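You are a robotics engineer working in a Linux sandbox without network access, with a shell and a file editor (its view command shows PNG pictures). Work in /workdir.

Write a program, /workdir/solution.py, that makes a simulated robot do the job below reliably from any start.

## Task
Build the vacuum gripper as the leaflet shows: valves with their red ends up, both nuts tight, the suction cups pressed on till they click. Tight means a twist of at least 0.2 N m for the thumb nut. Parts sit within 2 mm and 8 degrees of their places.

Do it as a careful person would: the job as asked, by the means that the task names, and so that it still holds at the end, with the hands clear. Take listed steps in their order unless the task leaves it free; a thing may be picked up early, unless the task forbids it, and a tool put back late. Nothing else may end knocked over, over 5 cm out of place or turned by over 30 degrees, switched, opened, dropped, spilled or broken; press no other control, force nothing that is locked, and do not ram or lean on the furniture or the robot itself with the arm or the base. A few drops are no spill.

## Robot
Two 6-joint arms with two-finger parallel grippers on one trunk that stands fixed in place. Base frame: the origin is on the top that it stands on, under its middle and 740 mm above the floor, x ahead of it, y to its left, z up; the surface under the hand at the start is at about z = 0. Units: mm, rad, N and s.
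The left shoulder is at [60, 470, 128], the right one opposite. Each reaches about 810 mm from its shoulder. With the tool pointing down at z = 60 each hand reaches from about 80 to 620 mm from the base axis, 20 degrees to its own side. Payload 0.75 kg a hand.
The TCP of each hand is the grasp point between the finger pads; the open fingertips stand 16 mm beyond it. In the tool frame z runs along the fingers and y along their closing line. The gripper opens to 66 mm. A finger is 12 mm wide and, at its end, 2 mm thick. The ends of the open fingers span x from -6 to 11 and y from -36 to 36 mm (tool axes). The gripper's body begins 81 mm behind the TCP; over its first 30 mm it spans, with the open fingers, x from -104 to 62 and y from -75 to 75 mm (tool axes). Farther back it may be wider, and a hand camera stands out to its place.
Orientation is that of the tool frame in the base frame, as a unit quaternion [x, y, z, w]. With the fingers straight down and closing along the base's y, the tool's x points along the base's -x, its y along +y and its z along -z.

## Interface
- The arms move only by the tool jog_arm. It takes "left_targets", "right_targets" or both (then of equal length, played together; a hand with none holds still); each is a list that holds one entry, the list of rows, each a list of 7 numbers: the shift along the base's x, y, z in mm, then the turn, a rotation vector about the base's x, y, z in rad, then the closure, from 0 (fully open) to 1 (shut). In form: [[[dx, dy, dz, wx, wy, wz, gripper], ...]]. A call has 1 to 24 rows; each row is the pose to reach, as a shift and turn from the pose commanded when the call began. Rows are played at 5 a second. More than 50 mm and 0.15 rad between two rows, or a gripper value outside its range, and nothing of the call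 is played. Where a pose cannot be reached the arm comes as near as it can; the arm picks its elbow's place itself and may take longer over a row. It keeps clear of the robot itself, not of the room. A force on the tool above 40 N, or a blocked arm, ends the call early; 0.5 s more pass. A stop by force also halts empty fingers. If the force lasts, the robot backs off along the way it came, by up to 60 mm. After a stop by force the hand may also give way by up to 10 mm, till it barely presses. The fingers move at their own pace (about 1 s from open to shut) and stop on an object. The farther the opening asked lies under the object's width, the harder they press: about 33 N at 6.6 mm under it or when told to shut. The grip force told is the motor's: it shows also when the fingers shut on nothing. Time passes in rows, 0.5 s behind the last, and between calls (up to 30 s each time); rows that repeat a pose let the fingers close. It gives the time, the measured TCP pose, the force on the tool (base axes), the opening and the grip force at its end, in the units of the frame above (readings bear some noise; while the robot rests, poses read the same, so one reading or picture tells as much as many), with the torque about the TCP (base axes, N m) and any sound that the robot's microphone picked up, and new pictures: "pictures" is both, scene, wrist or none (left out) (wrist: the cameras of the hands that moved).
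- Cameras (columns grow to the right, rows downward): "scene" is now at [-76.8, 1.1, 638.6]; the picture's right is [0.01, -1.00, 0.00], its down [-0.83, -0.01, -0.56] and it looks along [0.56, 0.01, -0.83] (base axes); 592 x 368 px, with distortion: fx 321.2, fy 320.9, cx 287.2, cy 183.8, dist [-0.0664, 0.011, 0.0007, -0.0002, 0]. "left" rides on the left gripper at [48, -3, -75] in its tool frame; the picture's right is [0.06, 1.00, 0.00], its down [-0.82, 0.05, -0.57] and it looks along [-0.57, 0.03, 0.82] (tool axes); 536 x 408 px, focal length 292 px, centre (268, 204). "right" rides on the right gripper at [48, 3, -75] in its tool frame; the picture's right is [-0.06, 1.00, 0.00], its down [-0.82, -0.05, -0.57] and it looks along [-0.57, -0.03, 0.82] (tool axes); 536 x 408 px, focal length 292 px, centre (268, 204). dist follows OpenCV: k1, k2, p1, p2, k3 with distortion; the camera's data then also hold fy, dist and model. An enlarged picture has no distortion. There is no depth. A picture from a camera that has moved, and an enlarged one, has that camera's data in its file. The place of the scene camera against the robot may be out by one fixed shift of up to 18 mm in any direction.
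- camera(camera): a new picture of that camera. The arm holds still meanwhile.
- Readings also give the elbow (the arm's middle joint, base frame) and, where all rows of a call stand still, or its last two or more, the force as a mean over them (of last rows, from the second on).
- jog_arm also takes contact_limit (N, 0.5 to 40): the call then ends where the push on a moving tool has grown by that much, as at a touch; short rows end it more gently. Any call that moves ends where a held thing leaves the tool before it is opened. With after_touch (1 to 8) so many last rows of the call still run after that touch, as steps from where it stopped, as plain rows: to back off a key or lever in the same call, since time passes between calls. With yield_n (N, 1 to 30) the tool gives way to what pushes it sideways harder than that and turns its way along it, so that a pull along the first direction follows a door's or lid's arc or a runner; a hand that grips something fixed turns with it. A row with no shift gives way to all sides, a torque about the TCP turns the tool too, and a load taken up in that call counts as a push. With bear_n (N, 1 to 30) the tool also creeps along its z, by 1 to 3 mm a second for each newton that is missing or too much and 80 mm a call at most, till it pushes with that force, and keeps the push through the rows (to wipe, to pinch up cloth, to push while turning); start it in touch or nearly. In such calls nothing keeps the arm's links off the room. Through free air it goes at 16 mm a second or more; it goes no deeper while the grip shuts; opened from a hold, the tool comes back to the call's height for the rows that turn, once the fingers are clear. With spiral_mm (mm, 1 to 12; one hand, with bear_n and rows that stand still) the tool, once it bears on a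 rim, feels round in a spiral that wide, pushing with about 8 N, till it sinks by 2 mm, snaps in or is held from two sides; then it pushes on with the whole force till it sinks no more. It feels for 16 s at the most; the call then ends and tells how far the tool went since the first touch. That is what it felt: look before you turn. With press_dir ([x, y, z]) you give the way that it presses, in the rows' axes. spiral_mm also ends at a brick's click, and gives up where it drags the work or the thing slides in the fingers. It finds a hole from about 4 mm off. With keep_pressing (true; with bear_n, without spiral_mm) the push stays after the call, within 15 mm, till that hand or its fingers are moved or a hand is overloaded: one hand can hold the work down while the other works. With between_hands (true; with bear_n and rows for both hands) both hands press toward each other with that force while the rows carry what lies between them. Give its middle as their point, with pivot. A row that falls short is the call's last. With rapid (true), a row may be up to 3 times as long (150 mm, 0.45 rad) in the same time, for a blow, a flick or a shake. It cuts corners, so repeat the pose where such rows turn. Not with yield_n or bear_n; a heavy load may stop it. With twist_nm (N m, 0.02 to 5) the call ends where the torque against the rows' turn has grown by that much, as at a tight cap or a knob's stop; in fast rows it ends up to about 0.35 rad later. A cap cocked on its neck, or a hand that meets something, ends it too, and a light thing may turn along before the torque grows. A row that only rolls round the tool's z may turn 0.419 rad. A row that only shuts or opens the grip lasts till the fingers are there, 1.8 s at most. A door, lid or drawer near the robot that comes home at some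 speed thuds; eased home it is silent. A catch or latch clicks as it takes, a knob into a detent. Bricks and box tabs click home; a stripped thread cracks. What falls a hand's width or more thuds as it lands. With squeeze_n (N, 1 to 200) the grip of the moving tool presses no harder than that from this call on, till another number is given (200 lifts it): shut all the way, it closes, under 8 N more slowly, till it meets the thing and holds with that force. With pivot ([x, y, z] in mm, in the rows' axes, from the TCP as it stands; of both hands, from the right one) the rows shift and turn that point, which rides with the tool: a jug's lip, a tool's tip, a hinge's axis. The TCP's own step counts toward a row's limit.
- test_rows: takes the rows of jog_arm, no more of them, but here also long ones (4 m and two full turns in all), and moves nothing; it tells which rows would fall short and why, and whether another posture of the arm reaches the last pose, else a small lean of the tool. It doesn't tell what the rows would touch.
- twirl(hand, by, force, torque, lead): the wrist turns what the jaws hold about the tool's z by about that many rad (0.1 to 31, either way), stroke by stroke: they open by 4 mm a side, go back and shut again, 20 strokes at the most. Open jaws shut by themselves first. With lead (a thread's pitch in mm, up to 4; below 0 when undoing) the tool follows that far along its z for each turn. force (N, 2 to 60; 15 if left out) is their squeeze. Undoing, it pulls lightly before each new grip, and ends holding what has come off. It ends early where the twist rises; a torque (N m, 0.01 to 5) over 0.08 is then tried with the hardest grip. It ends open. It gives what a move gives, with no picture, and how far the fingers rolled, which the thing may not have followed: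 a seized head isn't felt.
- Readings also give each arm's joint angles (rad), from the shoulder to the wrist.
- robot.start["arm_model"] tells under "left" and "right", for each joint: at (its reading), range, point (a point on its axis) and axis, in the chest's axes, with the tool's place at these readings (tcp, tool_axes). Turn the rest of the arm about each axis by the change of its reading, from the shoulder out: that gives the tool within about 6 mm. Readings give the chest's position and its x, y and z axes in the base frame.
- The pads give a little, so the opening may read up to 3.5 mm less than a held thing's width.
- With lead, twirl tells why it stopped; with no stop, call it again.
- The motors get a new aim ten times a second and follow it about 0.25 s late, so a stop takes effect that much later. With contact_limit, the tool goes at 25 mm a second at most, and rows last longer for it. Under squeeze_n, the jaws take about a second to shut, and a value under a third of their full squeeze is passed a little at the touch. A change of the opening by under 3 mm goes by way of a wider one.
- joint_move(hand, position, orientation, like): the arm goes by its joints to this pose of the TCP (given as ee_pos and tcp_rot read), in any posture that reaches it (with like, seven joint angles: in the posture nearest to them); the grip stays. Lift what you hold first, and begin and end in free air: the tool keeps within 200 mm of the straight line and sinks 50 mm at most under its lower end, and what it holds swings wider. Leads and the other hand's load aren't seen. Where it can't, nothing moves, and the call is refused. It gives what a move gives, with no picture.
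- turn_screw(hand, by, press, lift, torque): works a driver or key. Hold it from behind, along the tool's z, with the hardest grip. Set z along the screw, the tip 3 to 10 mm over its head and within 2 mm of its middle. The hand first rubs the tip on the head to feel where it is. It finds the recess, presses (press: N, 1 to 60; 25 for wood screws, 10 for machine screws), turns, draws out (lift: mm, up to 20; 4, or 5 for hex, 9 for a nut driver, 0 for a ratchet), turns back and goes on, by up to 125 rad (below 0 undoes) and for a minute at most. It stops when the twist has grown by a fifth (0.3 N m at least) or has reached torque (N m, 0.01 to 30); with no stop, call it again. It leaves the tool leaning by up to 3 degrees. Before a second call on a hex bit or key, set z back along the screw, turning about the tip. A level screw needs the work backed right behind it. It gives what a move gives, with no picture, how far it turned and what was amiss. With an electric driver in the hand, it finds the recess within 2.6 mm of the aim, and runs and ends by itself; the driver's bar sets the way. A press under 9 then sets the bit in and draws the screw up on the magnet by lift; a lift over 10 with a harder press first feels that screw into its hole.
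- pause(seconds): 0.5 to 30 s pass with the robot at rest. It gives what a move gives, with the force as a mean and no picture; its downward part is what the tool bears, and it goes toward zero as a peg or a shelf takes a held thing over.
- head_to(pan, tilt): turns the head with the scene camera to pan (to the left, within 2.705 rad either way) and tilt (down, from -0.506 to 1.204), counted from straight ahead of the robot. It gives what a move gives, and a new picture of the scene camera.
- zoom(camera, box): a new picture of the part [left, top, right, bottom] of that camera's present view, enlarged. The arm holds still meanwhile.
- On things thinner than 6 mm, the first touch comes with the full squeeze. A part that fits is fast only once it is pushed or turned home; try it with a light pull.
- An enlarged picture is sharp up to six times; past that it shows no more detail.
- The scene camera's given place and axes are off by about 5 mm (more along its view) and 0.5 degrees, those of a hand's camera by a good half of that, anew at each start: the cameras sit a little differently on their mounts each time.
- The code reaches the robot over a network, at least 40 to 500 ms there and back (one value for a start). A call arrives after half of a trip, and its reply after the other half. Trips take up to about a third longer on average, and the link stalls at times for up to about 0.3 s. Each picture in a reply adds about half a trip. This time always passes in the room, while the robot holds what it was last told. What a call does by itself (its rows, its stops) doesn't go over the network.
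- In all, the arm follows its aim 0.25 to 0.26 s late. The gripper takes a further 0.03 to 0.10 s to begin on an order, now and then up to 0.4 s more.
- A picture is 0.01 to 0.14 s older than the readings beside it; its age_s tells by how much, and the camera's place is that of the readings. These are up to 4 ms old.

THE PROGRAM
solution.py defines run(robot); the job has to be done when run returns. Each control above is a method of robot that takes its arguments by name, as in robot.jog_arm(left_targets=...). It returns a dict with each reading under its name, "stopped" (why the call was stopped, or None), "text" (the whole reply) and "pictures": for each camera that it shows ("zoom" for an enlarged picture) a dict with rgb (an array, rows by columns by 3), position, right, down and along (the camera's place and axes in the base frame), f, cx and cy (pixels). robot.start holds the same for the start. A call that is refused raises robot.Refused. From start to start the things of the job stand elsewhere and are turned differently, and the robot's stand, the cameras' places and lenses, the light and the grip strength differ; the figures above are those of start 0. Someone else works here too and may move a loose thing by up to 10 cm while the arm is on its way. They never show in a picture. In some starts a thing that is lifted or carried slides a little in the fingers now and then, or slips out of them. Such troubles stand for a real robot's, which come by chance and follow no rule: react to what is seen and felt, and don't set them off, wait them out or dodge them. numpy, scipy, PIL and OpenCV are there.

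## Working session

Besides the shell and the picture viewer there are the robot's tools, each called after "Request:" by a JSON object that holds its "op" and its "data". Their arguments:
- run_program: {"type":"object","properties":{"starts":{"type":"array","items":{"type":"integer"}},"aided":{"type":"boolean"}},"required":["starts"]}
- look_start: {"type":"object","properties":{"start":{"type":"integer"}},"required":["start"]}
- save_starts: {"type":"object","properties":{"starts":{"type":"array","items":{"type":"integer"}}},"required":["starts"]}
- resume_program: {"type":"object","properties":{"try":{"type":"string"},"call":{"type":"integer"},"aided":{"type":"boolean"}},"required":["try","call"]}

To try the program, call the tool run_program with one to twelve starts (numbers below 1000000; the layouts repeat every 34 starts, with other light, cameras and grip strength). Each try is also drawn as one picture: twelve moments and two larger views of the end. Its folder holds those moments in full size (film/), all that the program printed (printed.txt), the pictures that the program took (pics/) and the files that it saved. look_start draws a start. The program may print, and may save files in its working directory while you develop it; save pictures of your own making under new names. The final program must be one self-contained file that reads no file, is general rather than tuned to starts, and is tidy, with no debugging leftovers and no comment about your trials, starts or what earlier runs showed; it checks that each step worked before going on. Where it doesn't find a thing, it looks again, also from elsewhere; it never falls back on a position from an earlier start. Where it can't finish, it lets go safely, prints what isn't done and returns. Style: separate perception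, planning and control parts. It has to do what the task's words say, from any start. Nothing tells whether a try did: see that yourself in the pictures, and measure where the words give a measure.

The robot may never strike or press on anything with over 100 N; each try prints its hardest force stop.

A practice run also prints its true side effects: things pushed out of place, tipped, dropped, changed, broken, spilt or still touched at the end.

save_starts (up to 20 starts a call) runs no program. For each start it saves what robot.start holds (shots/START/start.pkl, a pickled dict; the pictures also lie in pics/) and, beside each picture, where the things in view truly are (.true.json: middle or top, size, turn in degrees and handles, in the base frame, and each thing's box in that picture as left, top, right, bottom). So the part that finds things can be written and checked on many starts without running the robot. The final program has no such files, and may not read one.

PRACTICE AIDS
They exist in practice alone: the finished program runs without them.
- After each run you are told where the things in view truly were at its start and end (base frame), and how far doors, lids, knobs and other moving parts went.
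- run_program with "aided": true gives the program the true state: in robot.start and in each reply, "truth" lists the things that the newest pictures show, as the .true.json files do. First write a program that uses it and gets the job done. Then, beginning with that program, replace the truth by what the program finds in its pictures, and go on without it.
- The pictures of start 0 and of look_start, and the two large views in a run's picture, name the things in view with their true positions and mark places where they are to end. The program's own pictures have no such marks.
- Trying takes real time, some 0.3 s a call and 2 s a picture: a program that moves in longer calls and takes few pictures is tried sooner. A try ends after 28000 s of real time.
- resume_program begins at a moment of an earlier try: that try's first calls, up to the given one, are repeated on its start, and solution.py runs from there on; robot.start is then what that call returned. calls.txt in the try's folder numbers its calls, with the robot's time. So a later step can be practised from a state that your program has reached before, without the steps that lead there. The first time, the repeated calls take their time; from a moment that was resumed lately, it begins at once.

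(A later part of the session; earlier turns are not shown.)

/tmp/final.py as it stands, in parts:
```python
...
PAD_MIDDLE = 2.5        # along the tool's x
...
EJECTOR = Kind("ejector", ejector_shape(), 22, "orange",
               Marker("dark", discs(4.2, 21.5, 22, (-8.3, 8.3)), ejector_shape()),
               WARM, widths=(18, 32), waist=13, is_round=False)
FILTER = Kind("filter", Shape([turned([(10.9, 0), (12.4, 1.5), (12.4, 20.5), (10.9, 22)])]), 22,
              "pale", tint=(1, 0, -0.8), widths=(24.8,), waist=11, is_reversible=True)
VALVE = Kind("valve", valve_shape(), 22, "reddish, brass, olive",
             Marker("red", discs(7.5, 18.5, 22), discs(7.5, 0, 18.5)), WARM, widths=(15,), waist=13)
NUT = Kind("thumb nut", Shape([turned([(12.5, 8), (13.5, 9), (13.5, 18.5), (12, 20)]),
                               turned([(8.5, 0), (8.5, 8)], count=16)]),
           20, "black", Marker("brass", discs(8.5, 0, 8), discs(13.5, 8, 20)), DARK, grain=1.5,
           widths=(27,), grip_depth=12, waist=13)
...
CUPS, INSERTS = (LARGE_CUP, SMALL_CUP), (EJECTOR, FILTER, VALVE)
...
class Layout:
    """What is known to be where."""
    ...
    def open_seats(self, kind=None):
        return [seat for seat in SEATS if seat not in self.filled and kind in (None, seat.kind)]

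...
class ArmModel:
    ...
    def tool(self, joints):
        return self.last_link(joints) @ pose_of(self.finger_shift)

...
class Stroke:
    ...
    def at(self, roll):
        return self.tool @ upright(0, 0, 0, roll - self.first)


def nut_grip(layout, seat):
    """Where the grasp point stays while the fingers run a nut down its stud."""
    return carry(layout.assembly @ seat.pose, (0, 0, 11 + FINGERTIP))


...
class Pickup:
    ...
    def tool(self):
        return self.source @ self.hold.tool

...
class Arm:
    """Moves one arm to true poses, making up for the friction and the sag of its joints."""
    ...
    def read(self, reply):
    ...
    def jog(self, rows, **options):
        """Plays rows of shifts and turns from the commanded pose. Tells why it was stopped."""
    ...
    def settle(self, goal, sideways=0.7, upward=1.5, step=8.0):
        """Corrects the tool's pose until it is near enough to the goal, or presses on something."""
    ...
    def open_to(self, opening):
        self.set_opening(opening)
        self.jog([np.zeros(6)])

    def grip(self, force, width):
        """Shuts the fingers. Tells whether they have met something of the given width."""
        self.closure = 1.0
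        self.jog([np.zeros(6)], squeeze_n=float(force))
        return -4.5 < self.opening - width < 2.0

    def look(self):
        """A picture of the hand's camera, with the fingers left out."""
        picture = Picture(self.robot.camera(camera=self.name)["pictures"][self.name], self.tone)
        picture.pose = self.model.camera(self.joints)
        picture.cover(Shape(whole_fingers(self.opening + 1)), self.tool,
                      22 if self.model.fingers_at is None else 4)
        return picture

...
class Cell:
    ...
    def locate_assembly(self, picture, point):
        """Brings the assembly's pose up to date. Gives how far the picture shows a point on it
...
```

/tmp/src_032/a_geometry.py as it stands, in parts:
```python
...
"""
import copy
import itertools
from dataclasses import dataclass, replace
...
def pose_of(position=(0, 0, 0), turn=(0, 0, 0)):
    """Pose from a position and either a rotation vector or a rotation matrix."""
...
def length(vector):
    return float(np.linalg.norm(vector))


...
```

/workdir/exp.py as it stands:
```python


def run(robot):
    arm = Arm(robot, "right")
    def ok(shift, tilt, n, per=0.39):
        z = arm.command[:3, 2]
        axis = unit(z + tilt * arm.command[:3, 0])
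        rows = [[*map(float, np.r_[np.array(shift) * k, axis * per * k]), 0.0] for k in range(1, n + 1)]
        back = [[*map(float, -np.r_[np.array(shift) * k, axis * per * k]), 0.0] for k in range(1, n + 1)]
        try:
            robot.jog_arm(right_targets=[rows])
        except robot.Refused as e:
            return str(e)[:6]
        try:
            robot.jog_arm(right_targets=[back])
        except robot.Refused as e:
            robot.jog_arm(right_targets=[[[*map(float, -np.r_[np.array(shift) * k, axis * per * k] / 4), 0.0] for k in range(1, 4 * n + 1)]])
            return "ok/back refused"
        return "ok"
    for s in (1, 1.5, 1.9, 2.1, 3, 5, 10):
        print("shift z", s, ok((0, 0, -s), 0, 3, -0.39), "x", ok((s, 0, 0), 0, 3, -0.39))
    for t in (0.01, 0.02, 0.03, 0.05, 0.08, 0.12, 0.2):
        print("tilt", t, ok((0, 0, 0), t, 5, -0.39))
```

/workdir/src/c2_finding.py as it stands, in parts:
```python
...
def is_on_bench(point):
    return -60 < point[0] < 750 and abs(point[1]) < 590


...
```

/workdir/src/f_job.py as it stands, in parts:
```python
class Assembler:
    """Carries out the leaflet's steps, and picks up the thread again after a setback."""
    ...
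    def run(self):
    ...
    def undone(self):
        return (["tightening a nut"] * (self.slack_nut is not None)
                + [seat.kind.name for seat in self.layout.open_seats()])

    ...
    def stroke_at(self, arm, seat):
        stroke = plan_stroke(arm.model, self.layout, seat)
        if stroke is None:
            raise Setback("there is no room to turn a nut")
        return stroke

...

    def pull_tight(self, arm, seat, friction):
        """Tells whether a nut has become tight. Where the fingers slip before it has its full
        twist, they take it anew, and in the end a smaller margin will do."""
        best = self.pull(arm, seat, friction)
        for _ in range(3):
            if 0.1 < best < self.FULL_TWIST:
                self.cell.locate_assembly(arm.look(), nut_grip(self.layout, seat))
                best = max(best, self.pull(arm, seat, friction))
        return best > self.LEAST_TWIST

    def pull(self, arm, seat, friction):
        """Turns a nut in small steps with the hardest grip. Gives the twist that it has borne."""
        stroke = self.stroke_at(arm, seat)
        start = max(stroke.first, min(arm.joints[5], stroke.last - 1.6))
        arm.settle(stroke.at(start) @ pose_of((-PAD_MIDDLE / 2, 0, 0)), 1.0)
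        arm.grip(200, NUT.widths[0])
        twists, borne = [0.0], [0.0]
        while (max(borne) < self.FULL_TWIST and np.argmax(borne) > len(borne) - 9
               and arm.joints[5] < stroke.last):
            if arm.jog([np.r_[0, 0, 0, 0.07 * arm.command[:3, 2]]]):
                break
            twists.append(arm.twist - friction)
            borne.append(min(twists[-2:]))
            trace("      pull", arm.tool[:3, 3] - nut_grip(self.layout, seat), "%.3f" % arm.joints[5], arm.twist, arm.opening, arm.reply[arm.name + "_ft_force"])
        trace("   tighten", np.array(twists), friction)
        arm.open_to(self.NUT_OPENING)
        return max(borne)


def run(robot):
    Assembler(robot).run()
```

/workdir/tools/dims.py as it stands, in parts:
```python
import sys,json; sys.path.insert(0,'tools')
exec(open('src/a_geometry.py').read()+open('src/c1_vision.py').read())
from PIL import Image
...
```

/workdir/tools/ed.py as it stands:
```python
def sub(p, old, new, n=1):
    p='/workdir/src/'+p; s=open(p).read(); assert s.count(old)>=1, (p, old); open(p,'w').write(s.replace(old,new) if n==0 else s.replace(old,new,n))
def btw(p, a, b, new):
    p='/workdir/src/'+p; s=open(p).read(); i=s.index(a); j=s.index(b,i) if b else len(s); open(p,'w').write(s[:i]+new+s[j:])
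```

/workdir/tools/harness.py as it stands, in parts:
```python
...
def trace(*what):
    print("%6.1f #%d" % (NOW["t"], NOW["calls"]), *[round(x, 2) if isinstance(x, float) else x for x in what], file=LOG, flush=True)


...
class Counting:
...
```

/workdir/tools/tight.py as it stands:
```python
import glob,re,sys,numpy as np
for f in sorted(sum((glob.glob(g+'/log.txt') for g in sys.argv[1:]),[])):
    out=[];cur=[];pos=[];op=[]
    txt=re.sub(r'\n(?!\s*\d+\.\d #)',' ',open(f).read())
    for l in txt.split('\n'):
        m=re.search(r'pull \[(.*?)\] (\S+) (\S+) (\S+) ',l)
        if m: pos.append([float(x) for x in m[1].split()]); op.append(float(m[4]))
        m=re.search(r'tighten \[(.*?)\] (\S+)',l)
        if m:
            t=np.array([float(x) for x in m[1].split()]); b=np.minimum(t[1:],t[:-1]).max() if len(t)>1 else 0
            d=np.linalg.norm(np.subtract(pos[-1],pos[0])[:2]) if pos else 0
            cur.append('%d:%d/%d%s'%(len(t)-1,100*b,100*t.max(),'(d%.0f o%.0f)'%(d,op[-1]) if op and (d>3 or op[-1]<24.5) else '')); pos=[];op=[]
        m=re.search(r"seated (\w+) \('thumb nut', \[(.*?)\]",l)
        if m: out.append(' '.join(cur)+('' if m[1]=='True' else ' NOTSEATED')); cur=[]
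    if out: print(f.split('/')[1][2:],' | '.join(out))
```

View /workdir/v/a.png

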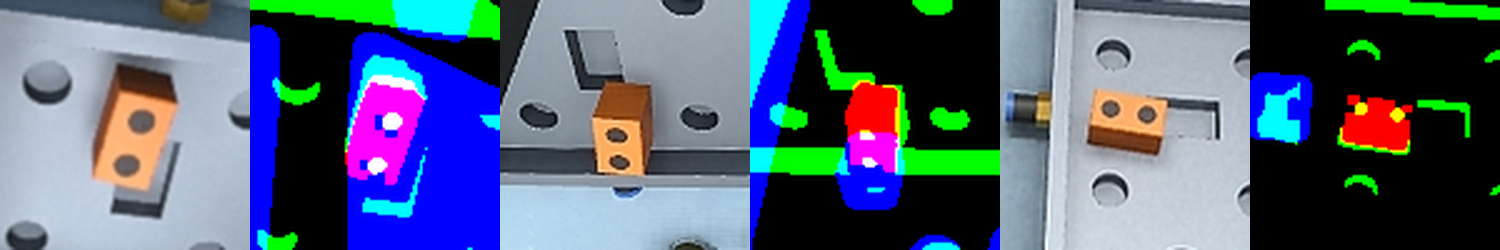

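```bash
cd /workdir; cat > /tmp/e1.py <<'E'
exec(open('/workdir/tools/ed.py').read())
btw('f_job.py','''    def pull_tight(self''','''def run(robot)''','''    def pull_tight(self, arm, seat, friction):
        """Tells whether a nut has become tight. Where the fingers slip before it has its full
        twist, they take it anew, and in the end a smaller margin will do."""
        best = 0.0
        for _ in range(4):
            best = max(best, self.pull(arm, seat, friction))
            if not 0.1 < best < self.FULL_TWIST:
                break
            with contextlib.suppress(Setback):
                self.cell.locate_assembly(arm.look(), nut_grip(self.layout, seat))
        return best > self.LEAST_TWIST

    def pull(self, arm, seat, friction):
        """Turns a nut in small steps with the hardest grip, until it has its full twist or the
        fingers wander on it. Gives the twist that it has borne."""
        stroke = self.stroke_at(arm, seat)
        start = max(stroke.first, min(arm.joints[5], stroke.last - 1.6))
        arm.settle(stroke.at(start) @ pose_of((-PAD_MIDDLE / 2, 0, 0)), 1.0)
        holds, twists, borne = arm.grip(200, NUT.widths[0]), [0.0], [0.0]
        place, opening = arm.tool[:2, 3], arm.opening
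        while (holds and max(borne) < self.FULL_TWIST and np.argmax(borne) > len(borne) - 9
               and arm.joints[5] < stroke.last):
            if arm.jog([np.r_[0, 0, 0, 0.07 * arm.command[:3, 2]]]):
                break
            twists.append(arm.twist - friction)
            borne.append(min(twists[-2:]))
            holds = length(arm.tool[:2, 3] - place) < 4 and arm.opening > opening - 1.2
            trace("      pull", arm.tool[:3, 3] - nut_grip(self.layout, seat), "%.3f" % arm.joints[5], arm.twist, arm.opening, arm.reply[arm.name + "_ft_force"])
        trace("   tighten", np.array(twists), friction)
        arm.open_to(self.NUT_OPENING)
        return max(borne)


''')
sub('a_geometry.py','import copy\n','import contextlib\nimport copy\n')
E
python /tmp/e1.py; head -40 src/a_geometry.py; cat tools/exp_cups.py; cat tools/harness.py | head -70; cat build.sh
```

```text
"""Builds the vacuum gripper of the leaflet with two arms.

The file has four parts: geometry and part models, perception, planning and control.
Lengths are in mm and angles in rad; a pose is a 4 x 4 matrix.
"""
import contextlib
import copy
import itertools
from dataclasses import dataclass, replace
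from functools import cache, cached_property, partial

import cv2
import numpy as np
from scipy.optimize import least_squares, linear_sum_assignment
from scipy.spatial import ConvexHull
from scipy.spatial.transform import Rotation

cv2.setNumThreads(1)

# ======================================================================================
# Geometry
# ======================================================================================

UP = np.array([0.0, 0.0, 1.0])


def pose_of(position=(0, 0, 0), turn=(0, 0, 0)):
    """Pose from a position and either a rotation vector or a rotation matrix."""
    turn = np.asarray(turn, float)
    pose = np.eye(4)
    pose[:3, :3] = turn if turn.ndim == 2 else cv2.Rodrigues(turn)[0]
    pose[:3, 3] = position
    return pose


def about_z(angle):
    c, s = np.cos(angle), np.sin(angle)
    return np.array([[c, -s, 0], [s, c, 0], [0, 0, 1]])




START = int(os.getcwd().split('start')[1])
RUN = int(os.path.basename(os.getcwd()).split('_')[0])
RNG = np.random.default_rng(START + 1000 * RUN)
JOB, LEFT, DONE = [], [], set()
_follow, _obstacles, _act, _deliver = Arm.follow, Layout.obstacles, Assembler.act, Assembler.deliver


def obstacles(self, but=None):
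    keep = self.loose
    self.loose = keep + LEFT
    try:
        return _obstacles(self, but)
    finally:
        self.loose = keep


def act(self):
    L = self.layout
    while not self.in_doubt and L.due in (EJECTOR, FILTER, VALVE, NUT):
        kind = L.due
        L.filled += L.open_seats(kind)
        LEFT.extend(p for p in L.loose if p.kind is kind)
        L.loose = [p for p in L.loose if p.kind is not kind]
    _act(self)


def deliver(self, arm):
    L, load = self.layout, arm.load
    if load.part.kind is GASKET and "gasket" not in DONE:
        DONE.add("gasket")
        ob = L.obstacles()
        for _ in range(3000):
            pose = upright(RNG.uniform(120, 480), RNG.uniform(-400, 400), 0, RNG.uniform(-3.2, 3.2))
            tool = shifted(pose @ inverse(load.held), 9 * UP)
            if posture_cost(arm.model, tool) < 1.5 and ob.distances(carry(pose, GASKET.shape.skin)).min() > 6:
                self.cell.travel(arm, shifted(tool, 20 * UP))
                arm.move(tool)
                self.let_go(arm)
                trace("DROPPED gasket flat", pose[:3, 3])
                raise Setback("test drop")
    _deliver(self, arm)


def follow(self, path):
    load = self.load
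    if load and load.tries == 1 and len(path) > 6 and load.part.kind in CUPS:
        L = JOB[0].layout
        over = [k for k, q in enumerate(path) if k > 1 and (abs(carry(inverse(L.assembly), self.model.tool(q)[:3, 3])[:2]) < (105, 45)).all()]
        if len(L.filled) not in DONE and over:
            DONE.add(len(L.filled))
            k = int(over[RNG.integers(len(over))])
            _follow(self, path[:k + 1])
            at = self.tool[:3, 3]
            self.set_opening(self.opening + 14)
            aside = np.r_[RNG.normal(0, 15, 2), 8]
            self.move(shifted(self.tool, aside)) if False else _follow(self, straight_path(self.model, self.tool, shifted(self.tool, aside), 30.0))
            _follow(self, straight_path(self.model, self.tool, shifted(self.tool, 30 * UP), 15.0))
            self.closure = 1.0
            self.jog([np.zeros(6)])
            trace("DROPPED", load.part.kind.name, at.round(), k, len(path))
            raise Setback("test drop")
    _follow(self, path)


Arm.follow, Layout.obstacles, Assembler.act, Assembler.deliver = follow, obstacles, act, deliver


def run(robot):
    job = Assembler(Counting(robot))
    JOB.append(job)
    try:
        job.run()
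    except Exception:
        trace("CRASH", traceback.format_exc())
        raise
    trace("END", job.undone(), "cpu", time.process_time())


# ---- development harness
import os, pickle, time, traceback
np.set_printoptions(precision=2, suppress=True, linewidth=220)
LOG = open("log.txt", "w")
NOW = {"t": 0.0, "calls": 0, "truth": None, "pics": 0}


def trace(*what):
    print("%6.1f #%d" % (NOW["t"], NOW["calls"]), *[round(x, 2) if isinstance(x, float) else x for x in what], file=LOG, flush=True)


def show(name, picture, *things):
    im = picture.rgb.copy()
    for k, (shape, view) in enumerate(things):
        _, px, _ = projected_contour(picture, shape, view)
        for (u, v), ok in zip(px, picture.shows(px)):
            if ok:
                im[int(v), int(u)] = [(255, 255, 0), (0, 255, 0), (255, 0, 255)][k % 3]
    cv2.imwrite("o_%04d_%s.jpg" % (NOW["calls"], name.replace(" ", "_")), im[..., ::-1], [cv2.IMWRITE_JPEG_QUALITY, 92])


class Counting:
    def __init__(self, robot):
        self._robot, self.start, self.Refused = robot, robot.start, robot.Refused

    def __getattr__(self, name):
        def call(**kw):
            r = getattr(self._robot, name)(**kw)
            NOW["calls"] += 1
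            NOW["t"] = r.get("time_s", NOW["t"])
            NOW["truth"] = r.get("truth", NOW["truth"])
            extra = [l for l in r["text"].split("\n") if not l.startswith(("stops so far", "left_", "right_", "time_s", "chest", "head pan", "left joints", "right joints"))]
            if name not in ("camera", "zoom") and (extra or r["stopped"]):
                trace("   [%s]" % name, r["stopped"], " | ".join(extra)[:400])
            return r
        return call


Picture.__getstate__ = lambda s: {k: v for k, v in s.__dict__.items() if k not in ("rgb", "smooth", "shades", "covered")}
Picture.__copy__ = lambda s: (lambda p: (p.__dict__.update(s.__dict__), p)[1])(Picture.__new__(Picture))


class Saver(pickle.Pickler):
    def persistent_id(self, o):
        if isinstance(o, Counting): return "robot"
        if isinstance(o, Kind): return "kind:" + o.name
        if isinstance(o, Seat) and o in SEATS: return "seat:%d" % SEATS.index(o)
        if isinstance(o, type) and o.__name__ in globals() and globals()[o.__name__] is o and o.__module__ == Part.__module__: return "class:" + o.__name__


def checkpoint(obj):
    with open("state_%d.pkl" % NOW["calls"], "wb") as f:
        Saver(f).dump((obj, NOW["calls"]))


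def restore(path, robot):
    class Loader(pickle.Unpickler):
        def persistent_load(self, p):
            if p == "robot": return robot
            if p.startswith("seat:"): return SEATS[int(p[5:])]
            if p.startswith("class:"): return globals()[p[6:]]
            return next(k for k in globals().values() if isinstance(k, Kind) and k.name == p[5:])
    obj, NOW["calls"] = Loader(open(path, "rb")).load()
    obj.layout.__dict__.setdefault("failed_grips", [])
    obj.layout.__dict__.setdefault("leeway", 0.0)
    return obj


#!/bin/bash
# dev build: src + harness + lib + exp.py
cd /workdir; cat src/*.py tools/harness.py ${1:-exp.py} > solution.py; python -m py_compile solution.py
```

```bash
cd /workdir; grep -E "seated|in seat|DROPPED|layer" runs/032_start79/log.txt | cut -c1-110 | head -48
```

```text
 137.0 #83    in seat [-0.43 -0.22 -2.06  0.42 -0.3  -0.19] 136 144
 137.0 #83    seated True ('ejector c', [-2.8, 3.2, 0.0], 0)
 169.5 #110    in seat [-0.42 -0.48  0.5  -0.07  0.03  0.01] 59 65
 169.5 #110    seated True ('filter ca', [-2.4, 1.8, 0.0], 0)
 203.4 #129 DROPPED valve [197.  -7.  70.] 14 16
 258.1 #165    in seat [ 0.22 -0.3  -0.86 -0.15 -0.08  0.02] 70 75
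 258.1 #165    seated True ('check val', [-2.6, 2.5, 0.0], 0)
 284.9 #181 DROPPED valve [221.  48.  88.] 5 11
 325.2 #212    in seat [-0.38  0.2  -0.2  -0.17 -0.13  0.02] 58 65
 325.2 #212    seated True ('check val', [-3.1, 2.7, 0.0], 0)
 347.7 #227 DROPPED valve [187.   9.  86.] 14 19
 446.1 #288    in seat [-0.51  0.24 -1.54 -0.06 -0.1   0.01] 57 65
 446.1 #288    seated True ('check val', [-3.7, 2.8, 0.0], 0)
 469.1 #303 DROPPED valve [186. 131. 177.] 14 22
 597.2 #383    in seat [-0.33  0.27 -0.68 -0.13 -0.1  -0.02] 53 65
 597.2 #383    seated True ('check val', [-4.4, 3.2, 0.0], 0)
 678.6 #438    in seat [ 0.24  0.19 -1.02  0.1   0.01 -0.01] 51 64
 678.6 #438    seated True ('check val', [-1.8, 2.6, 0.0], 0)
 738.7 #480 DROPPED valve [217. 125.  90.] 7 13
 772.2 #507    in seat [-0.24  0.26 -1.73 -0.08 -0.13 -0.04] 56 65
 772.2 #507    seated True ('check val', [-3.8, 1.9, 0.0], 0)
 793.2 #525    layer [-0.48  0.14 -0.2  -0.07 -0.21 -0.07] 257 263
 793.2 #526    layer [ 0.01  0.04 -0.1   0.02 -0.06  0.01] 256 263
 802.2 #534    in seat [ 0.41 -0.65  0.55  0.34  0.07 -0.02] 283 305
 802.2 #534    seated True ('fiber gas', [-1.9, 1.6, 0.5], 0)
 832.5 #556    layer [0.2  0.41 0.48 0.24 0.28 0.03] 137 141
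 837.2 #562    layer [ 0.46 -0.42 -0.63  0.03  0.24  0.03] 131 139
 850.4 #576    in seat [-1.24  0.99  0.26  0.27  0.06  0.07] 157 164
 850.4 #576    seated True ('cup plate', [-4.3, 3.2, 0.0], 0)
 982.6 #652    in seat [-0.76  0.58 -0.3  -0.1  -0.05 -0.01] 103 103
 982.6 #652    seated True ('thumb nut', [-3.7, 3.2, 0.0], 0)
1154.4 #780    in seat [-1.28  0.7   0.34  0.   -0.1   0.02] 103 103
1154.4 #780    seated True ('thumb nut', [-3.4, 2.3, 0.0], 0)
1187.2 #807    in seat [-0.05 -0.5   0.14 -0.06  0.05 -0.04] 151 158
1187.2 #807    seated True ('check val', [-2.9, 0.5, -43.0], 0)
1218.2 #827    in seat [ 0.42  0.24 -0.75  0.74 -0.18  0.03] 149 154
1218.2 #827    seated True ('large suc', [-3.0, 3.9, 0.0], 0)
1248.3 #851    in seat [ 0.22 -0.4   0.57  0.22  0.12  0.03] 136 146
1248.3 #851    seated True ('large suc', [-1.4, 2.0, 0.0], 0)
1277.2 #875    in seat [-0.85  0.13  0.22  0.22 -0.13 -0.01] 139 146
1277.2 #875    seated True ('large suc', [-2.9, 1.8, 0.0], 0)
1306.9 #898    in seat [-0.23 -0.77  0.7   0.69 -0.07 -0.01] 101 114
1306.9 #898    seated True ('cup plate', [-33.9, 4.9, -13.0], 0)
1335.1 #921    in seat [-0.44 -0.74 -0.2   0.57 -0.13 -0.  ] 100 114
1335.1 #921    seated True ('cup plate', [29.0, -2.6, -13.0], 0)
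```

View /workdir/runs/032_start79/film.png

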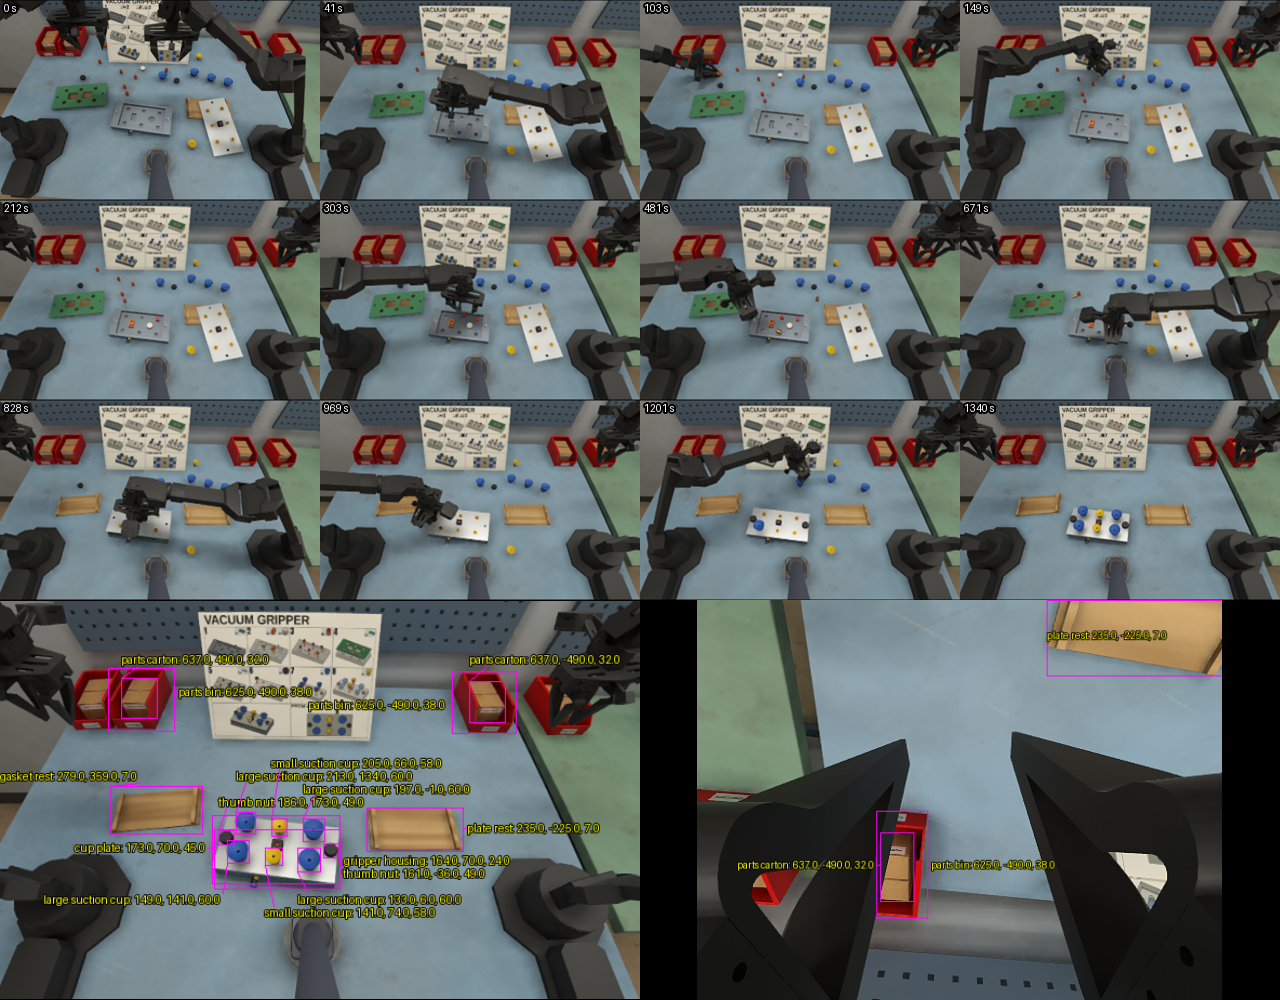

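```bash
cd /workdir; cat > tools/exp_weak.py <<'E'


START = int(os.getcwd().split('start')[1])
LEFT = []
WEAK = 200.0 if START < 100 else (20.0, 23.0, 26.0)[START % 3]
_obstacles, _act, _grip = Layout.obstacles, Assembler.act, Arm.grip


def obstacles(self, but=None):
    keep = self.loose
    self.loose = keep + LEFT
    try:
        return _obstacles(self, but)
    finally:
        self.loose = keep


def act(self):
    L = self.layout
    while not self.in_doubt and not self.slack_nut and L.due in (EJECTOR, FILTER, VALVE, *CUPS):
        kind = L.due
        L.filled += L.open_seats(kind)
        LEFT.extend(p for p in L.loose if p.kind is kind)
        L.loose = [p for p in L.loose if p.kind is not kind]
    _act(self)


def grip(self, force, width):
    r = _grip(self, min(force, WEAK) if width == NUT.widths[0] else force, width)
    if force > 100 and width == NUT.widths[0]:
        trace("   finger force", self.reply[self.name + "_finger_force"], self.opening)
    return r


Layout.obstacles, Assembler.act, Arm.grip = obstacles, act, grip


def run(robot):
    job = Assembler(Counting(robot))
    try:
        job.run()
    except Exception:
        trace("CRASH", traceback.format_exc())
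        raise
    trace("END", job.undone(), "cpu", time.process_time())
E
./build.sh tools/exp_weak.py
```

```text
(no output)
```

Request:
{"op": "run_program", "data": {"starts": [72,79,102,103,104,105,106,107], "aided": true}}

```text
start 72: the program ran to its end; ended at 491 s after 385 calls; force stops 0; side effects: none; picture: runs/033_start72/film.png
truly, at the start (base frame, mm): gripper housing middle [201.0, -1.0, 24.0], turned 177.0 degrees; check valve middle [372.0, -24.0, 11.0], turned 55.0 degrees; check valve middle [357.0, 114.0, 11.0], turned 91.0 degrees; check valve middle [458.0, 142.0, 11.0], turned 95.0 degrees; check valve middle [359.0, 244.0, 11.0], turned 136.0 degrees; check valve middle [479.0, 25.0, 11.0], turned 80.0 degrees; check valve middle [459.0, 259.0, 11.0], turned -37.0 degrees; filter cartridge middle [322.0, 157.0, 11.0], turned -31.0 degrees; ejector cartridge middle [483.0, 334.0, 11.0], turned 53.0 degrees; fiber gasket middle [175.0, 244.0, 16.0], turned -91.0 degrees; cup plate middle [303.0, -305.0, 26.0], turned -91.0 degrees; thumb nut middle [490.0, -65.0, 10.0], turned 78.0 degrees; thumb nut middle [497.0, -216.0, 10.0], turned -27.0 degrees; large suction cup middle [484.0, -344.0, 18.0], turned 78.0 degrees; large suction cup middle [138.0, -263.0, 18.0], turned 62.0 degrees; large suction cup middle [416.0, -342.0, 18.0], turned -82.0 degrees
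truly, at the end (base frame, mm): gripper housing middle [198.0, 1.0, 24.0], turned 175.0 degrees; check valve middle [372.0, -24.0, 11.0], turned 55.0 degrees; check valve middle [357.0, 114.0, 11.0], turned 91.0 degrees; check valve middle [458.0, 142.0, 11.0], turned 95.0 degrees; check valve middle [359.0, 244.0, 11.0], turned 136.0 degrees; check valve middle [479.0, 25.0, 11.0], turned 80.0 degrees; check valve middle [459.0, 259.0, 11.0], turned -37.0 degrees; filter cartridge middle [322.0, 157.0, 11.0], turned -31.0 degrees; ejector cartridge middle [483.0, 334.0, 11.0], turned 53.0 degrees; fiber gasket middle [198.0, 10.0, 32.0], turned 175.0 degrees; cup plate middle [198.0, 11.0, 45.0], turned -5.0 degrees; thumb nut middle [303.0, 2.0, 49.0], turned -123.0 degrees; thumb nut middle [94.0, 20.0, 49.0], turned -113.0 degrees; large suction cup middle [484.0, -344.0, 18.0], turned 78.0 degrees; large suction cup middle [138.0, -263.0, 18.0], turned 62.0 degrees; large suction cup middle [416.0, -342.0, 18.0], turned -82.0 degrees
The gripper is built.

start 79: the program ran to its end; ended at 388 s after 243 calls; force stops 0; side effects: none; picture: runs/033_start79/film.png
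truly, at the start (base frame, mm): gripper housing middle [165.0, 66.0, 24.0], turned 84.0 degrees; check valve middle [492.0, 314.0, 11.0], turned -118.0 degrees; check valve middle [336.0, 161.0, 11.0], turned -12.0 degrees; check valve middle [427.0, 191.0, 11.0], turned 89.0 degrees; check valve middle [298.0, 145.0, 11.0], turned 148.0 degrees; check valve middle [445.0, -37.0, 11.0], turned 22.0 degrees; check valve middle [396.0, 115.0, 11.0], turned -166.0 degrees; filter cartridge middle [450.0, 83.0, 11.0], turned 84.0 degrees; ejector cartridge middle [622.0, 307.0, 11.0], turned -158.0 degrees; fiber gasket middle [279.0, 359.0, 16.0], turned -83.0 degrees; cup plate middle [157.0, -256.0, 21.0], turned 9.0 degrees; thumb nut middle [380.0, -87.0, 10.0], turned 150.0 degrees; thumb nut middle [384.0, 376.0, 10.0], turned 94.0 degrees; large suction cup middle [370.0, -332.0, 18.0], turned -173.0 degrees; large suction cup middle [423.0, -174.0, 18.0], turned -153.0 degrees; large suction cup middle [397.0, -19.0, 18.0], turned 97.0 degrees
truly, at the end (base frame, mm): gripper housing middle [165.0, 65.0, 24.0], turned 83.0 degrees; check valve middle [492.0, 314.0, 11.0], turned -118.0 degrees; check valve middle [336.0, 161.0, 11.0], turned -12.0 degrees; check valve middle [427.0, 191.0, 11.0], turned 89.0 degrees; check valve middle [298.0, 145.0, 11.0], turned 148.0 degrees; check valve middle [445.0, -37.0, 11.0], turned 22.0 degrees; check valve middle [396.0, 115.0, 11.0], turned -166.0 degrees; filter cartridge middle [450.0, 83.0, 11.0], turned 84.0 degrees; ejector cartridge middle [622.0, 307.0, 11.0], turned -158.0 degrees; fiber gasket middle [176.0, 64.0, 32.0], turned -98.0 degrees; cup plate middle [175.0, 64.0, 45.0], turned 82.0 degrees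; thumb nut middle [162.0, -40.0, 49.0], turned -61.0 degrees; thumb nut middle [189.0, 168.0, 49.0], turned 180.0 degrees; large suction cup middle [370.0, -332.0, 18.0], turned -173.0 degrees; large suction cup middle [423.0, -174.0, 18.0], turned -153.0 degrees; large suction cup middle [397.0, -19.0, 18.0], turned 97.0 degrees
The gripper is built.

start 102: the program ran to its end; ended at 540 s after 357 calls; force stops 0; side effects: none; picture: runs/033_start102/film.png
truly, at the start (base frame, mm): gripper housing middle [301.0, 29.0, 24.0], turned -83.0 degrees; check valve middle [500.0, 249.0, 11.0], turned -127.0 degrees; check valve middle [421.0, 37.0, 11.0], turned 100.0 degrees; check valve middle [504.0, 72.0, 11.0], turned -6.0 degrees; check valve middle [72.0, 143.0, 11.0], turned -35.0 degrees; check valve middle [544.0, 244.0, 11.0], turned -18.0 degrees; check valve middle [408.0, 313.0, 11.0], turned 34.0 degrees; filter cartridge middle [480.0, 383.0, 11.0], turned 17.0 degrees; ejector cartridge middle [473.0, 144.0, 11.0], turned -20.0 degrees; fiber gasket middle [272.0, 309.0, 16.0], turned -90.0 degrees; cup plate middle [187.0, -286.0, 24.0], turned 83.0 degrees; thumb nut middle [154.0, 101.0, 10.0], turned -130.0 degrees; thumb nut middle [424.0, 229.0, 10.0], turned -137.0 degrees; large suction cup middle [454.0, -105.0, 18.0], turned -79.0 degrees; large suction cup middle [498.0, 21.0, 18.0], turned -4.0 degrees; large suction cup middle [494.0, -350.0, 18.0], turned -65.0 degrees
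truly, at the end (base frame, mm): gripper housing middle [301.0, 31.0, 24.0], turned -83.0 degrees; check valve middle [500.0, 249.0, 11.0], turned -127.0 degrees; check valve middle [421.0, 37.0, 11.0], turned 100.0 degrees; check valve middle [504.0, 72.0, 11.0], turned -6.0 degrees; check valve middle [72.0, 143.0, 11.0], turned -35.0 degrees; check valve middle [544.0, 244.0, 11.0], turned -18.0 degrees; check valve middle [408.0, 313.0, 11.0], turned 34.0 degrees; filter cartridge middle [480.0, 383.0, 11.0], turned 17.0 degrees; ejector cartridge middle [473.0, 144.0, 11.0], turned -20.0 degrees; fiber gasket middle [291.0, 31.0, 32.0], turned -83.0 degrees; cup plate middle [292.0, 31.0, 45.0], turned -83.0 degrees; thumb nut middle [304.0, -74.0, 49.0], turned -17.0 degrees; thumb nut middle [279.0, 134.0, 49.0], turned -21.0 degrees; large suction cup middle [454.0, -105.0, 18.0], turned -79.0 degrees; large suction cup middle [498.0, 21.0, 18.0], turned -4.0 degrees; large suction cup middle [494.0, -350.0, 18.0], turned -65.0 degrees
The gripper is built.

start 103: the program ran to its end; ended at 399 s after 262 calls; force stops 0; side effects: none; picture: runs/033_start103/film.png
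truly, at the start (base frame, mm): gripper housing middle [290.0, -40.0, 24.0], turned -90.0 degrees; check valve middle [139.0, 215.0, 11.0], turned -73.0 degrees; check valve middle [493.0, 141.0, 11.0], turned 61.0 degrees; check valve middle [457.0, 253.0, 11.0], turned -97.0 degrees; check valve middle [441.0, 121.0, 11.0], turned -138.0 degrees; check valve middle [513.0, -124.0, 11.0], turned 161.0 degrees; check valve middle [406.0, 90.0, 11.0], turned 14.0 degrees; filter cartridge middle [430.0, 321.0, 11.0], turned -108.0 degrees; ejector cartridge middle [412.0, 212.0, 11.0], turned 55.0 degrees; fiber gasket middle [291.0, 255.0, 16.0], turned -94.0 degrees; cup plate middle [344.0, -346.0, 26.0], turned -96.0 degrees; thumb nut middle [456.0, -36.0, 10.0], turned -131.0 degrees; thumb nut middle [130.0, -45.0, 10.0], turned -171.0 degrees; large suction cup middle [400.0, 33.0, 18.0], turned 171.0 degrees; large suction cup middle [140.0, -262.0, 18.0], turned 141.0 degrees; large suction cup middle [429.0, -164.0, 18.0], turned 86.0 degrees
truly, at the end (base frame, mm): gripper housing middle [291.0, -40.0, 24.0], turned -90.0 degrees; check valve middle [139.0, 215.0, 11.0], turned -73.0 degrees; check valve middle [493.0, 141.0, 11.0], turned 61.0 degrees; check valve middle [457.0, 253.0, 11.0], turned -97.0 degrees; check valve middle [441.0, 121.0, 11.0], turned -138.0 degrees; check valve middle [513.0, -124.0, 11.0], turned 161.0 degrees; check valve middle [406.0, 90.0, 11.0], turned 14.0 degrees; filter cartridge middle [430.0, 321.0, 11.0], turned -108.0 degrees; ejector cartridge middle [412.0, 212.0, 11.0], turned 55.0 degrees; fiber gasket middle [281.0, -41.0, 32.0], turned -91.0 degrees; cup plate middle [281.0, -41.0, 45.0], turned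 -90.0 degrees; thumb nut middle [280.0, -145.0, 49.0], turned 17.0 degrees; thumb nut middle [281.0, 65.0, 49.0], turned 2.0 degrees; large suction cup middle [400.0, 33.0, 18.0], turned 171.0 degrees; large suction cup middle [140.0, -262.0, 18.0], turned 141.0 degrees; large suction cup middle [429.0, -164.0, 18.0], turned 86.0 degrees
Setback: the thumb nut isn't where it was seen
The gripper is built.

start 104: the program ran to its end; ended at 359 s after 239 calls; force stops 0; side effects: none; picture: runs/033_start104/film.png
truly, at the start (base frame, mm): gripper housing middle [277.0, -30.0, 24.0], turned -90.0 degrees; check valve middle [502.0, 9.0, 11.0], turned 70.0 degrees; check valve middle [399.0, 183.0, 11.0], turned 162.0 degrees; check valve middle [433.0, 221.0, 11.0], turned -59.0 degrees; check valve middle [374.0, 259.0, 11.0], turned 151.0 degrees; check valve middle [464.0, -12.0, 11.0], turned 107.0 degrees; check valve middle [514.0, 267.0, 11.0], turned -123.0 degrees; filter cartridge middle [334.0, 122.0, 11.0], turned 92.0 degrees; ejector cartridge middle [399.0, -33.0, 11.0], turned 0.0 degrees; fiber gasket middle [209.0, 267.0, 16.0], turned -70.0 degrees; cup plate middle [140.0, -280.0, 22.0], turned 5.0 degrees; thumb nut middle [453.0, 84.0, 10.0], turned 58.0 degrees; thumb nut middle [390.0, -323.0, 10.0], turned -11.0 degrees; large suction cup middle [480.0, -192.0, 18.0], turned 169.0 degrees; large suction cup middle [371.0, -203.0, 18.0], turned 122.0 degrees; large suction cup middle [495.0, -258.0, 18.0], turned 14.0 degrees
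truly, at the end (base frame, mm): gripper housing middle [278.0, -31.0, 24.0], turned -90.0 degrees; check valve middle [502.0, 9.0, 11.0], turned 70.0 degrees; check valve middle [399.0, 183.0, 11.0], turned 162.0 degrees; check valve middle [433.0, 221.0, 11.0], turned -59.0 degrees; check valve middle [374.0, 259.0, 11.0], turned 151.0 degrees; check valve middle [464.0, -12.0, 11.0], turned 107.0 degrees; check valve middle [514.0, 267.0, 11.0], turned -123.0 degrees; filter cartridge middle [334.0, 122.0, 11.0], turned 92.0 degrees; ejector cartridge middle [399.0, -33.0, 11.0], turned 0.0 degrees; fiber gasket middle [268.0, -32.0, 32.0], turned -90.0 degrees; cup plate middle [268.0, -32.0, 45.0], turned 90.0 degrees; thumb nut middle [268.0, 74.0, 49.0], turned -174.0 degrees; thumb nut middle [267.0, -136.0, 49.0], turned 170.0 degrees; large suction cup middle [480.0, -192.0, 18.0], turned 169.0 degrees; large suction cup middle [371.0, -203.0, 18.0], turned 122.0 degrees; large suction cup middle [495.0, -258.0, 18.0], turned 14.0 degrees
The gripper is built.

start 105: the program ran to its end; ended at 682 s after 406 calls; force stops 0; side effects: none; picture: runs/033_start105/film.png
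truly, at the start (base frame, mm): gripper housing middle [290.0, 60.0, 24.0], turned -90.0 degrees; check valve middle [487.0, 44.0, 11.0], turned 173.0 degrees; check valve middle [519.0, 416.0, 11.0], turned 14.0 degrees; check valve middle [464.0, 224.0, 11.0], turned 86.0 degrees; check valve middle [439.0, 46.0, 11.0], turned -104.0 degrees; check valve middle [474.0, 320.0, 11.0], turned 32.0 degrees; check valve middle [402.0, 197.0, 11.0], turned 97.0 degrees; filter cartridge middle [385.0, 264.0, 11.0], turned 58.0 degrees; ejector cartridge middle [376.0, 333.0, 11.0], turned -139.0 degrees; fiber gasket middle [218.0, 345.0, 16.0], turned -74.0 degrees; cup plate middle [179.0, -252.0, 26.0], turned -114.0 degrees; thumb nut middle [546.0, 356.0, 10.0], turned 128.0 degrees; thumb nut middle [407.0, 124.0, 10.0], turned 125.0 degrees; large suction cup middle [144.0, 109.0, 18.0], turned 31.0 degrees; large suction cup middle [425.0, -262.0, 18.0], turned 81.0 degrees; large suction cup middle [406.0, -116.0, 18.0], turned -177.0 degrees
truly, at the end (base frame, mm): gripper housing middle [287.0, 65.0, 24.0], turned -89.0 degrees; check valve middle [487.0, 44.0, 11.0], turned 173.0 degrees; check valve middle [519.0, 416.0, 11.0], turned 14.0 degrees; check valve middle [464.0, 224.0, 11.0], turned 86.0 degrees; check valve middle [439.0, 46.0, 11.0], turned -104.0 degrees; check valve middle [474.0, 320.0, 11.0], turned 32.0 degrees; check valve middle [402.0, 197.0, 11.0], turned 97.0 degrees; filter cartridge middle [385.0, 264.0, 11.0], turned 58.0 degrees; ejector cartridge middle [376.0, 333.0, 11.0], turned -139.0 degrees; fiber gasket middle [277.0, 65.0, 32.0], turned -89.0 degrees; cup plate middle [276.0, 65.0, 45.0], turned -89.0 degrees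; thumb nut middle [278.0, -40.0, 49.0], turned -146.0 degrees; thumb nut middle [276.0, 170.0, 49.0], turned -108.0 degrees; large suction cup middle [144.0, 109.0, 18.0], turned 31.0 degrees; large suction cup middle [425.0, -262.0, 18.0], turned 81.0 degrees; large suction cup middle [406.0, -116.0, 18.0], turned -177.0 degrees
Setback: the left arm was stopped: stopped in row 6 (left hand): the held thing left the tool; the commanded pose is now the measured one
Setback: the thumb nut has slipped out of the left hand
The gripper is built.

start 106: the program ran to its end; ended at 643 s after 445 calls; force stops 0; side effects: none; picture: runs/033_start106/film.png
truly, at the start (base frame, mm): gripper housing middle [201.0, -1.0, 24.0], turned 177.0 degrees; check valve middle [372.0, -24.0, 11.0], turned 55.0 degrees; check valve middle [357.0, 114.0, 11.0], turned 91.0 degrees; check valve middle [458.0, 142.0, 11.0], turned 95.0 degrees; check valve middle [359.0, 244.0, 11.0], turned 136.0 degrees; check valve middle [479.0, 25.0, 11.0], turned 80.0 degrees; check valve middle [459.0, 259.0, 11.0], turned -36.0 degrees; filter cartridge middle [322.0, 157.0, 11.0], turned -31.0 degrees; ejector cartridge middle [483.0, 334.0, 11.0], turned 53.0 degrees; fiber gasket middle [175.0, 244.0, 16.0], turned -91.0 degrees; cup plate middle [304.0, -305.0, 26.0], turned -91.0 degrees; thumb nut middle [490.0, -65.0, 10.0], turned 78.0 degrees; thumb nut middle [497.0, -215.0, 10.0], turned -27.0 degrees; large suction cup middle [484.0, -344.0, 18.0], turned 78.0 degrees; large suction cup middle [138.0, -263.0, 18.0], turned 62.0 degrees; large suction cup middle [416.0, -342.0, 18.0], turned -82.0 degrees
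truly, at the end (base frame, mm): gripper housing middle [198.0, -1.0, 24.0], turned 176.0 degrees; check valve middle [372.0, -24.0, 11.0], turned 55.0 degrees; check valve middle [357.0, 114.0, 11.0], turned 91.0 degrees; check valve middle [458.0, 142.0, 11.0], turned 95.0 degrees; check valve middle [359.0, 244.0, 11.0], turned 136.0 degrees; check valve middle [479.0, 25.0, 11.0], turned 80.0 degrees; check valve middle [459.0, 259.0, 11.0], turned -36.0 degrees; filter cartridge middle [322.0, 157.0, 11.0], turned -31.0 degrees; ejector cartridge middle [483.0, 334.0, 11.0], turned 53.0 degrees; fiber gasket middle [198.0, 9.0, 32.0], turned 177.0 degrees; cup plate middle [197.0, 9.0, 45.0], turned -3.0 degrees; thumb nut middle [303.0, 3.0, 49.0], turned -126.0 degrees; thumb nut middle [93.0, 16.0, 49.0], turned -122.0 degrees; large suction cup middle [484.0, -344.0, 18.0], turned 78.0 degrees; large suction cup middle [138.0, -263.0, 18.0], turned 62.0 degrees; large suction cup middle [416.0, -342.0, 18.0], turned -82.0 degrees
The gripper is built.

start 107: the program ran to its end; ended at 415 s after 266 calls; force stops 0; side effects: none; picture: runs/033_start107/film.png
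truly, at the start (base frame, mm): gripper housing middle [240.0, 10.0, 24.0], turned -90.0 degrees; check valve middle [422.0, -63.0, 11.0], turned -22.0 degrees; check valve middle [425.0, 99.0, 11.0], turned 174.0 degrees; check valve middle [101.0, 128.0, 11.0], turned -25.0 degrees; check valve middle [391.0, 211.0, 11.0], turned 38.0 degrees; check valve middle [414.0, 438.0, 11.0], turned 175.0 degrees; check valve middle [421.0, 339.0, 11.0], turned 99.0 degrees; filter cartridge middle [436.0, 146.0, 11.0], turned -43.0 degrees; ejector cartridge middle [407.0, 297.0, 11.0], turned -98.0 degrees; fiber gasket middle [241.0, 270.0, 16.0], turned -92.0 degrees; cup plate middle [252.0, -266.0, 26.0], turned -87.0 degrees; thumb nut middle [436.0, 198.0, 10.0], turned -110.0 degrees; thumb nut middle [82.0, -74.0, 10.0], turned -105.0 degrees; large suction cup middle [362.0, -314.0, 18.0], turned -22.0 degrees; large suction cup middle [490.0, -302.0, 18.0], turned -159.0 degrees; large suction cup middle [354.0, 64.0, 18.0], turned -29.0 degrees
truly, at the end (base frame, mm): gripper housing middle [240.0, 8.0, 24.0], turned -91.0 degrees; check valve middle [422.0, -63.0, 11.0], turned -22.0 degrees; check valve middle [425.0, 99.0, 11.0], turned 174.0 degrees; check valve middle [101.0, 128.0, 11.0], turned -25.0 degrees; check valve middle [391.0, 211.0, 11.0], turned 38.0 degrees; check valve middle [414.0, 438.0, 11.0], turned 175.0 degrees; check valve middle [421.0, 339.0, 11.0], turned 99.0 degrees; filter cartridge middle [436.0, 146.0, 11.0], turned -43.0 degrees; ejector cartridge middle [407.0, 297.0, 11.0], turned -98.0 degrees; fiber gasket middle [230.0, 8.0, 32.0], turned -91.0 degrees; cup plate middle [229.0, 8.0, 45.0], turned -91.0 degrees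; thumb nut middle [232.0, 114.0, 49.0], turned 0.0 degrees; thumb nut middle [229.0, -96.0, 49.0], turned 68.0 degrees; large suction cup middle [362.0, -314.0, 18.0], turned -22.0 degrees; large suction cup middle [490.0, -302.0, 18.0], turned -159.0 degrees; large suction cup middle [354.0, 64.0, 18.0], turned -29.0 degrees
The gripper is built.
```

```bash
cd /workdir; python tools/tight.py 'runs/033*'; for s in 72 79 102 103 104 105 106 107; do echo "$s: force $(grep -m1 'finger force' runs/033_start$s/log.txt | cut -c14-)"; done; grep -h -A1 tighten runs/033_start{72,102,105,106}/log.txt | grep assembly | cut -c1-90 | head -40
```

```text
3_start102 9:25/28(d4 o26) 8:28/28(d5 o27) 12:26/32 7:25/27(d4 o27) | 10:22/23(d4 o26) 10:22/22(d4 o26) 15:25/32 10:20/22(d4 o26)
3_start103 8:31/38 | 4:33/33
3_start104 7:31/36 | 3:30/33
3_start105 16:27/36(d3 o26) 12:23/28(d4 o26) 10:23/28(d4 o26) 6:26/26(d4 o26) | 9:22/23(d4 o26) 22:24/28 10:19/23(d4 o26) 10:25/25(d4 o26)
3_start106 16:27/32 10:20/30 9:26/33(d4 o26) 7:22/27(d5 o26) | 14:27/32(d4 o26) 14:25/31 12:25/27(d4 o26) 11:20/28(d4 o26)
3_start107 9:35/38 | 8:35/36
3_start72 11:31/35(d4 o26) | 10:20/26(d4 o25) 16:27/33 6:28/28(d4 o26) 10:28/37
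3_start79 8:36/44 | 6:32/39
72: force   finger force 21.0 26.4
79: force   finger force 23.8 26.0
102: force   finger force 18.2 26.2
103: force   finger force 19.2 26.5
104: force   finger force 25.7 26.0
105: force   finger force 18.3 26.5
106: force   finger force 21.1 26.6
107: force   finger force 24.2 26.5
 441.6 #329    assembly [-1.03  2.98 -0.08] -0.68 197 204
 459.4 #351    assembly [-0.02 -0.1  -0.13] 0.05 226 229
 472.1 #365    assembly [ 0.38  1.81 -0.01] -0.51 157 157
 485.1 #381    assembly [-0.31 -0.08 -0.04] 0.07 218 221
 291.3 #179    assembly [-0.63 -0.28 -0.1 ] -0.16 51 56
 307.7 #194    assembly [ 0.16  0.45 -0.08] -0.1 48 49
 327.5 #213    assembly [-0.19 -0.4  -0.03] 0.06 58 59
 340.6 #225    assembly [ 0.21 -0.29 -0.54] -0.15 41 44
 472.5 #299    assembly [-0.41  1.41 -0.62] 0.04 99 122
 488.3 #314    assembly [-0.19 -0.04 -0.69] 0.05 103 125
 511.9 #337    assembly [ 0.36  0.4  -0.67] -0.24 88 104
 528.6 #352    assembly [-0.82 -0.25 -0.79] 0.32 106 128
 389.6 #223    assembly [-0.35  0.61  0.36] -0.25 68 71
 412.8 #241    assembly [-0.38  0.21  0.35] -0.09 57 58
 433.6 #257    assembly [0.06 0.45 0.35] -0.01 46 50
 452.8 #271    assembly [0.   0.02 0.27] -0.03 52 53
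 596.4 #343    assembly [-2.48  0.15 -0.34] 0.58 120 129
 629.1 #370    assembly [-0.29  0.52 -0.04] 0.09 71 73
 648.8 #384    assembly [-0.61 -0.32 -0.4 ] 0.15 106 120
 669.9 #401    assembly [-1.75  0.02 -0.34] 0.47 112 121
 328.1 #210    assembly [ 0.02 -0.03 -0.29] 0.0 222 238
 348.1 #228    assembly [-0.15  0.73 -0.62] 0.12 132 135
 365.2 #244    assembly [ 0.08 -0.22 -0.18] -0.02 116 121
 380.2 #258    assembly [-0.1   0.05 -0.24] 0.02 109 114
 577.9 #387    assembly [-1.13 -0.56 -0.77] 0.19 244 251
 598.2 #406    assembly [-0.03  0.93 -0.34] -0.28 241 253
 618.6 #425    assembly [-0.08  0.38 -0.12] -0.08 199 206
 635.7 #441    assembly [ 0.08  0.21 -0.28] 0.03 198 201
```

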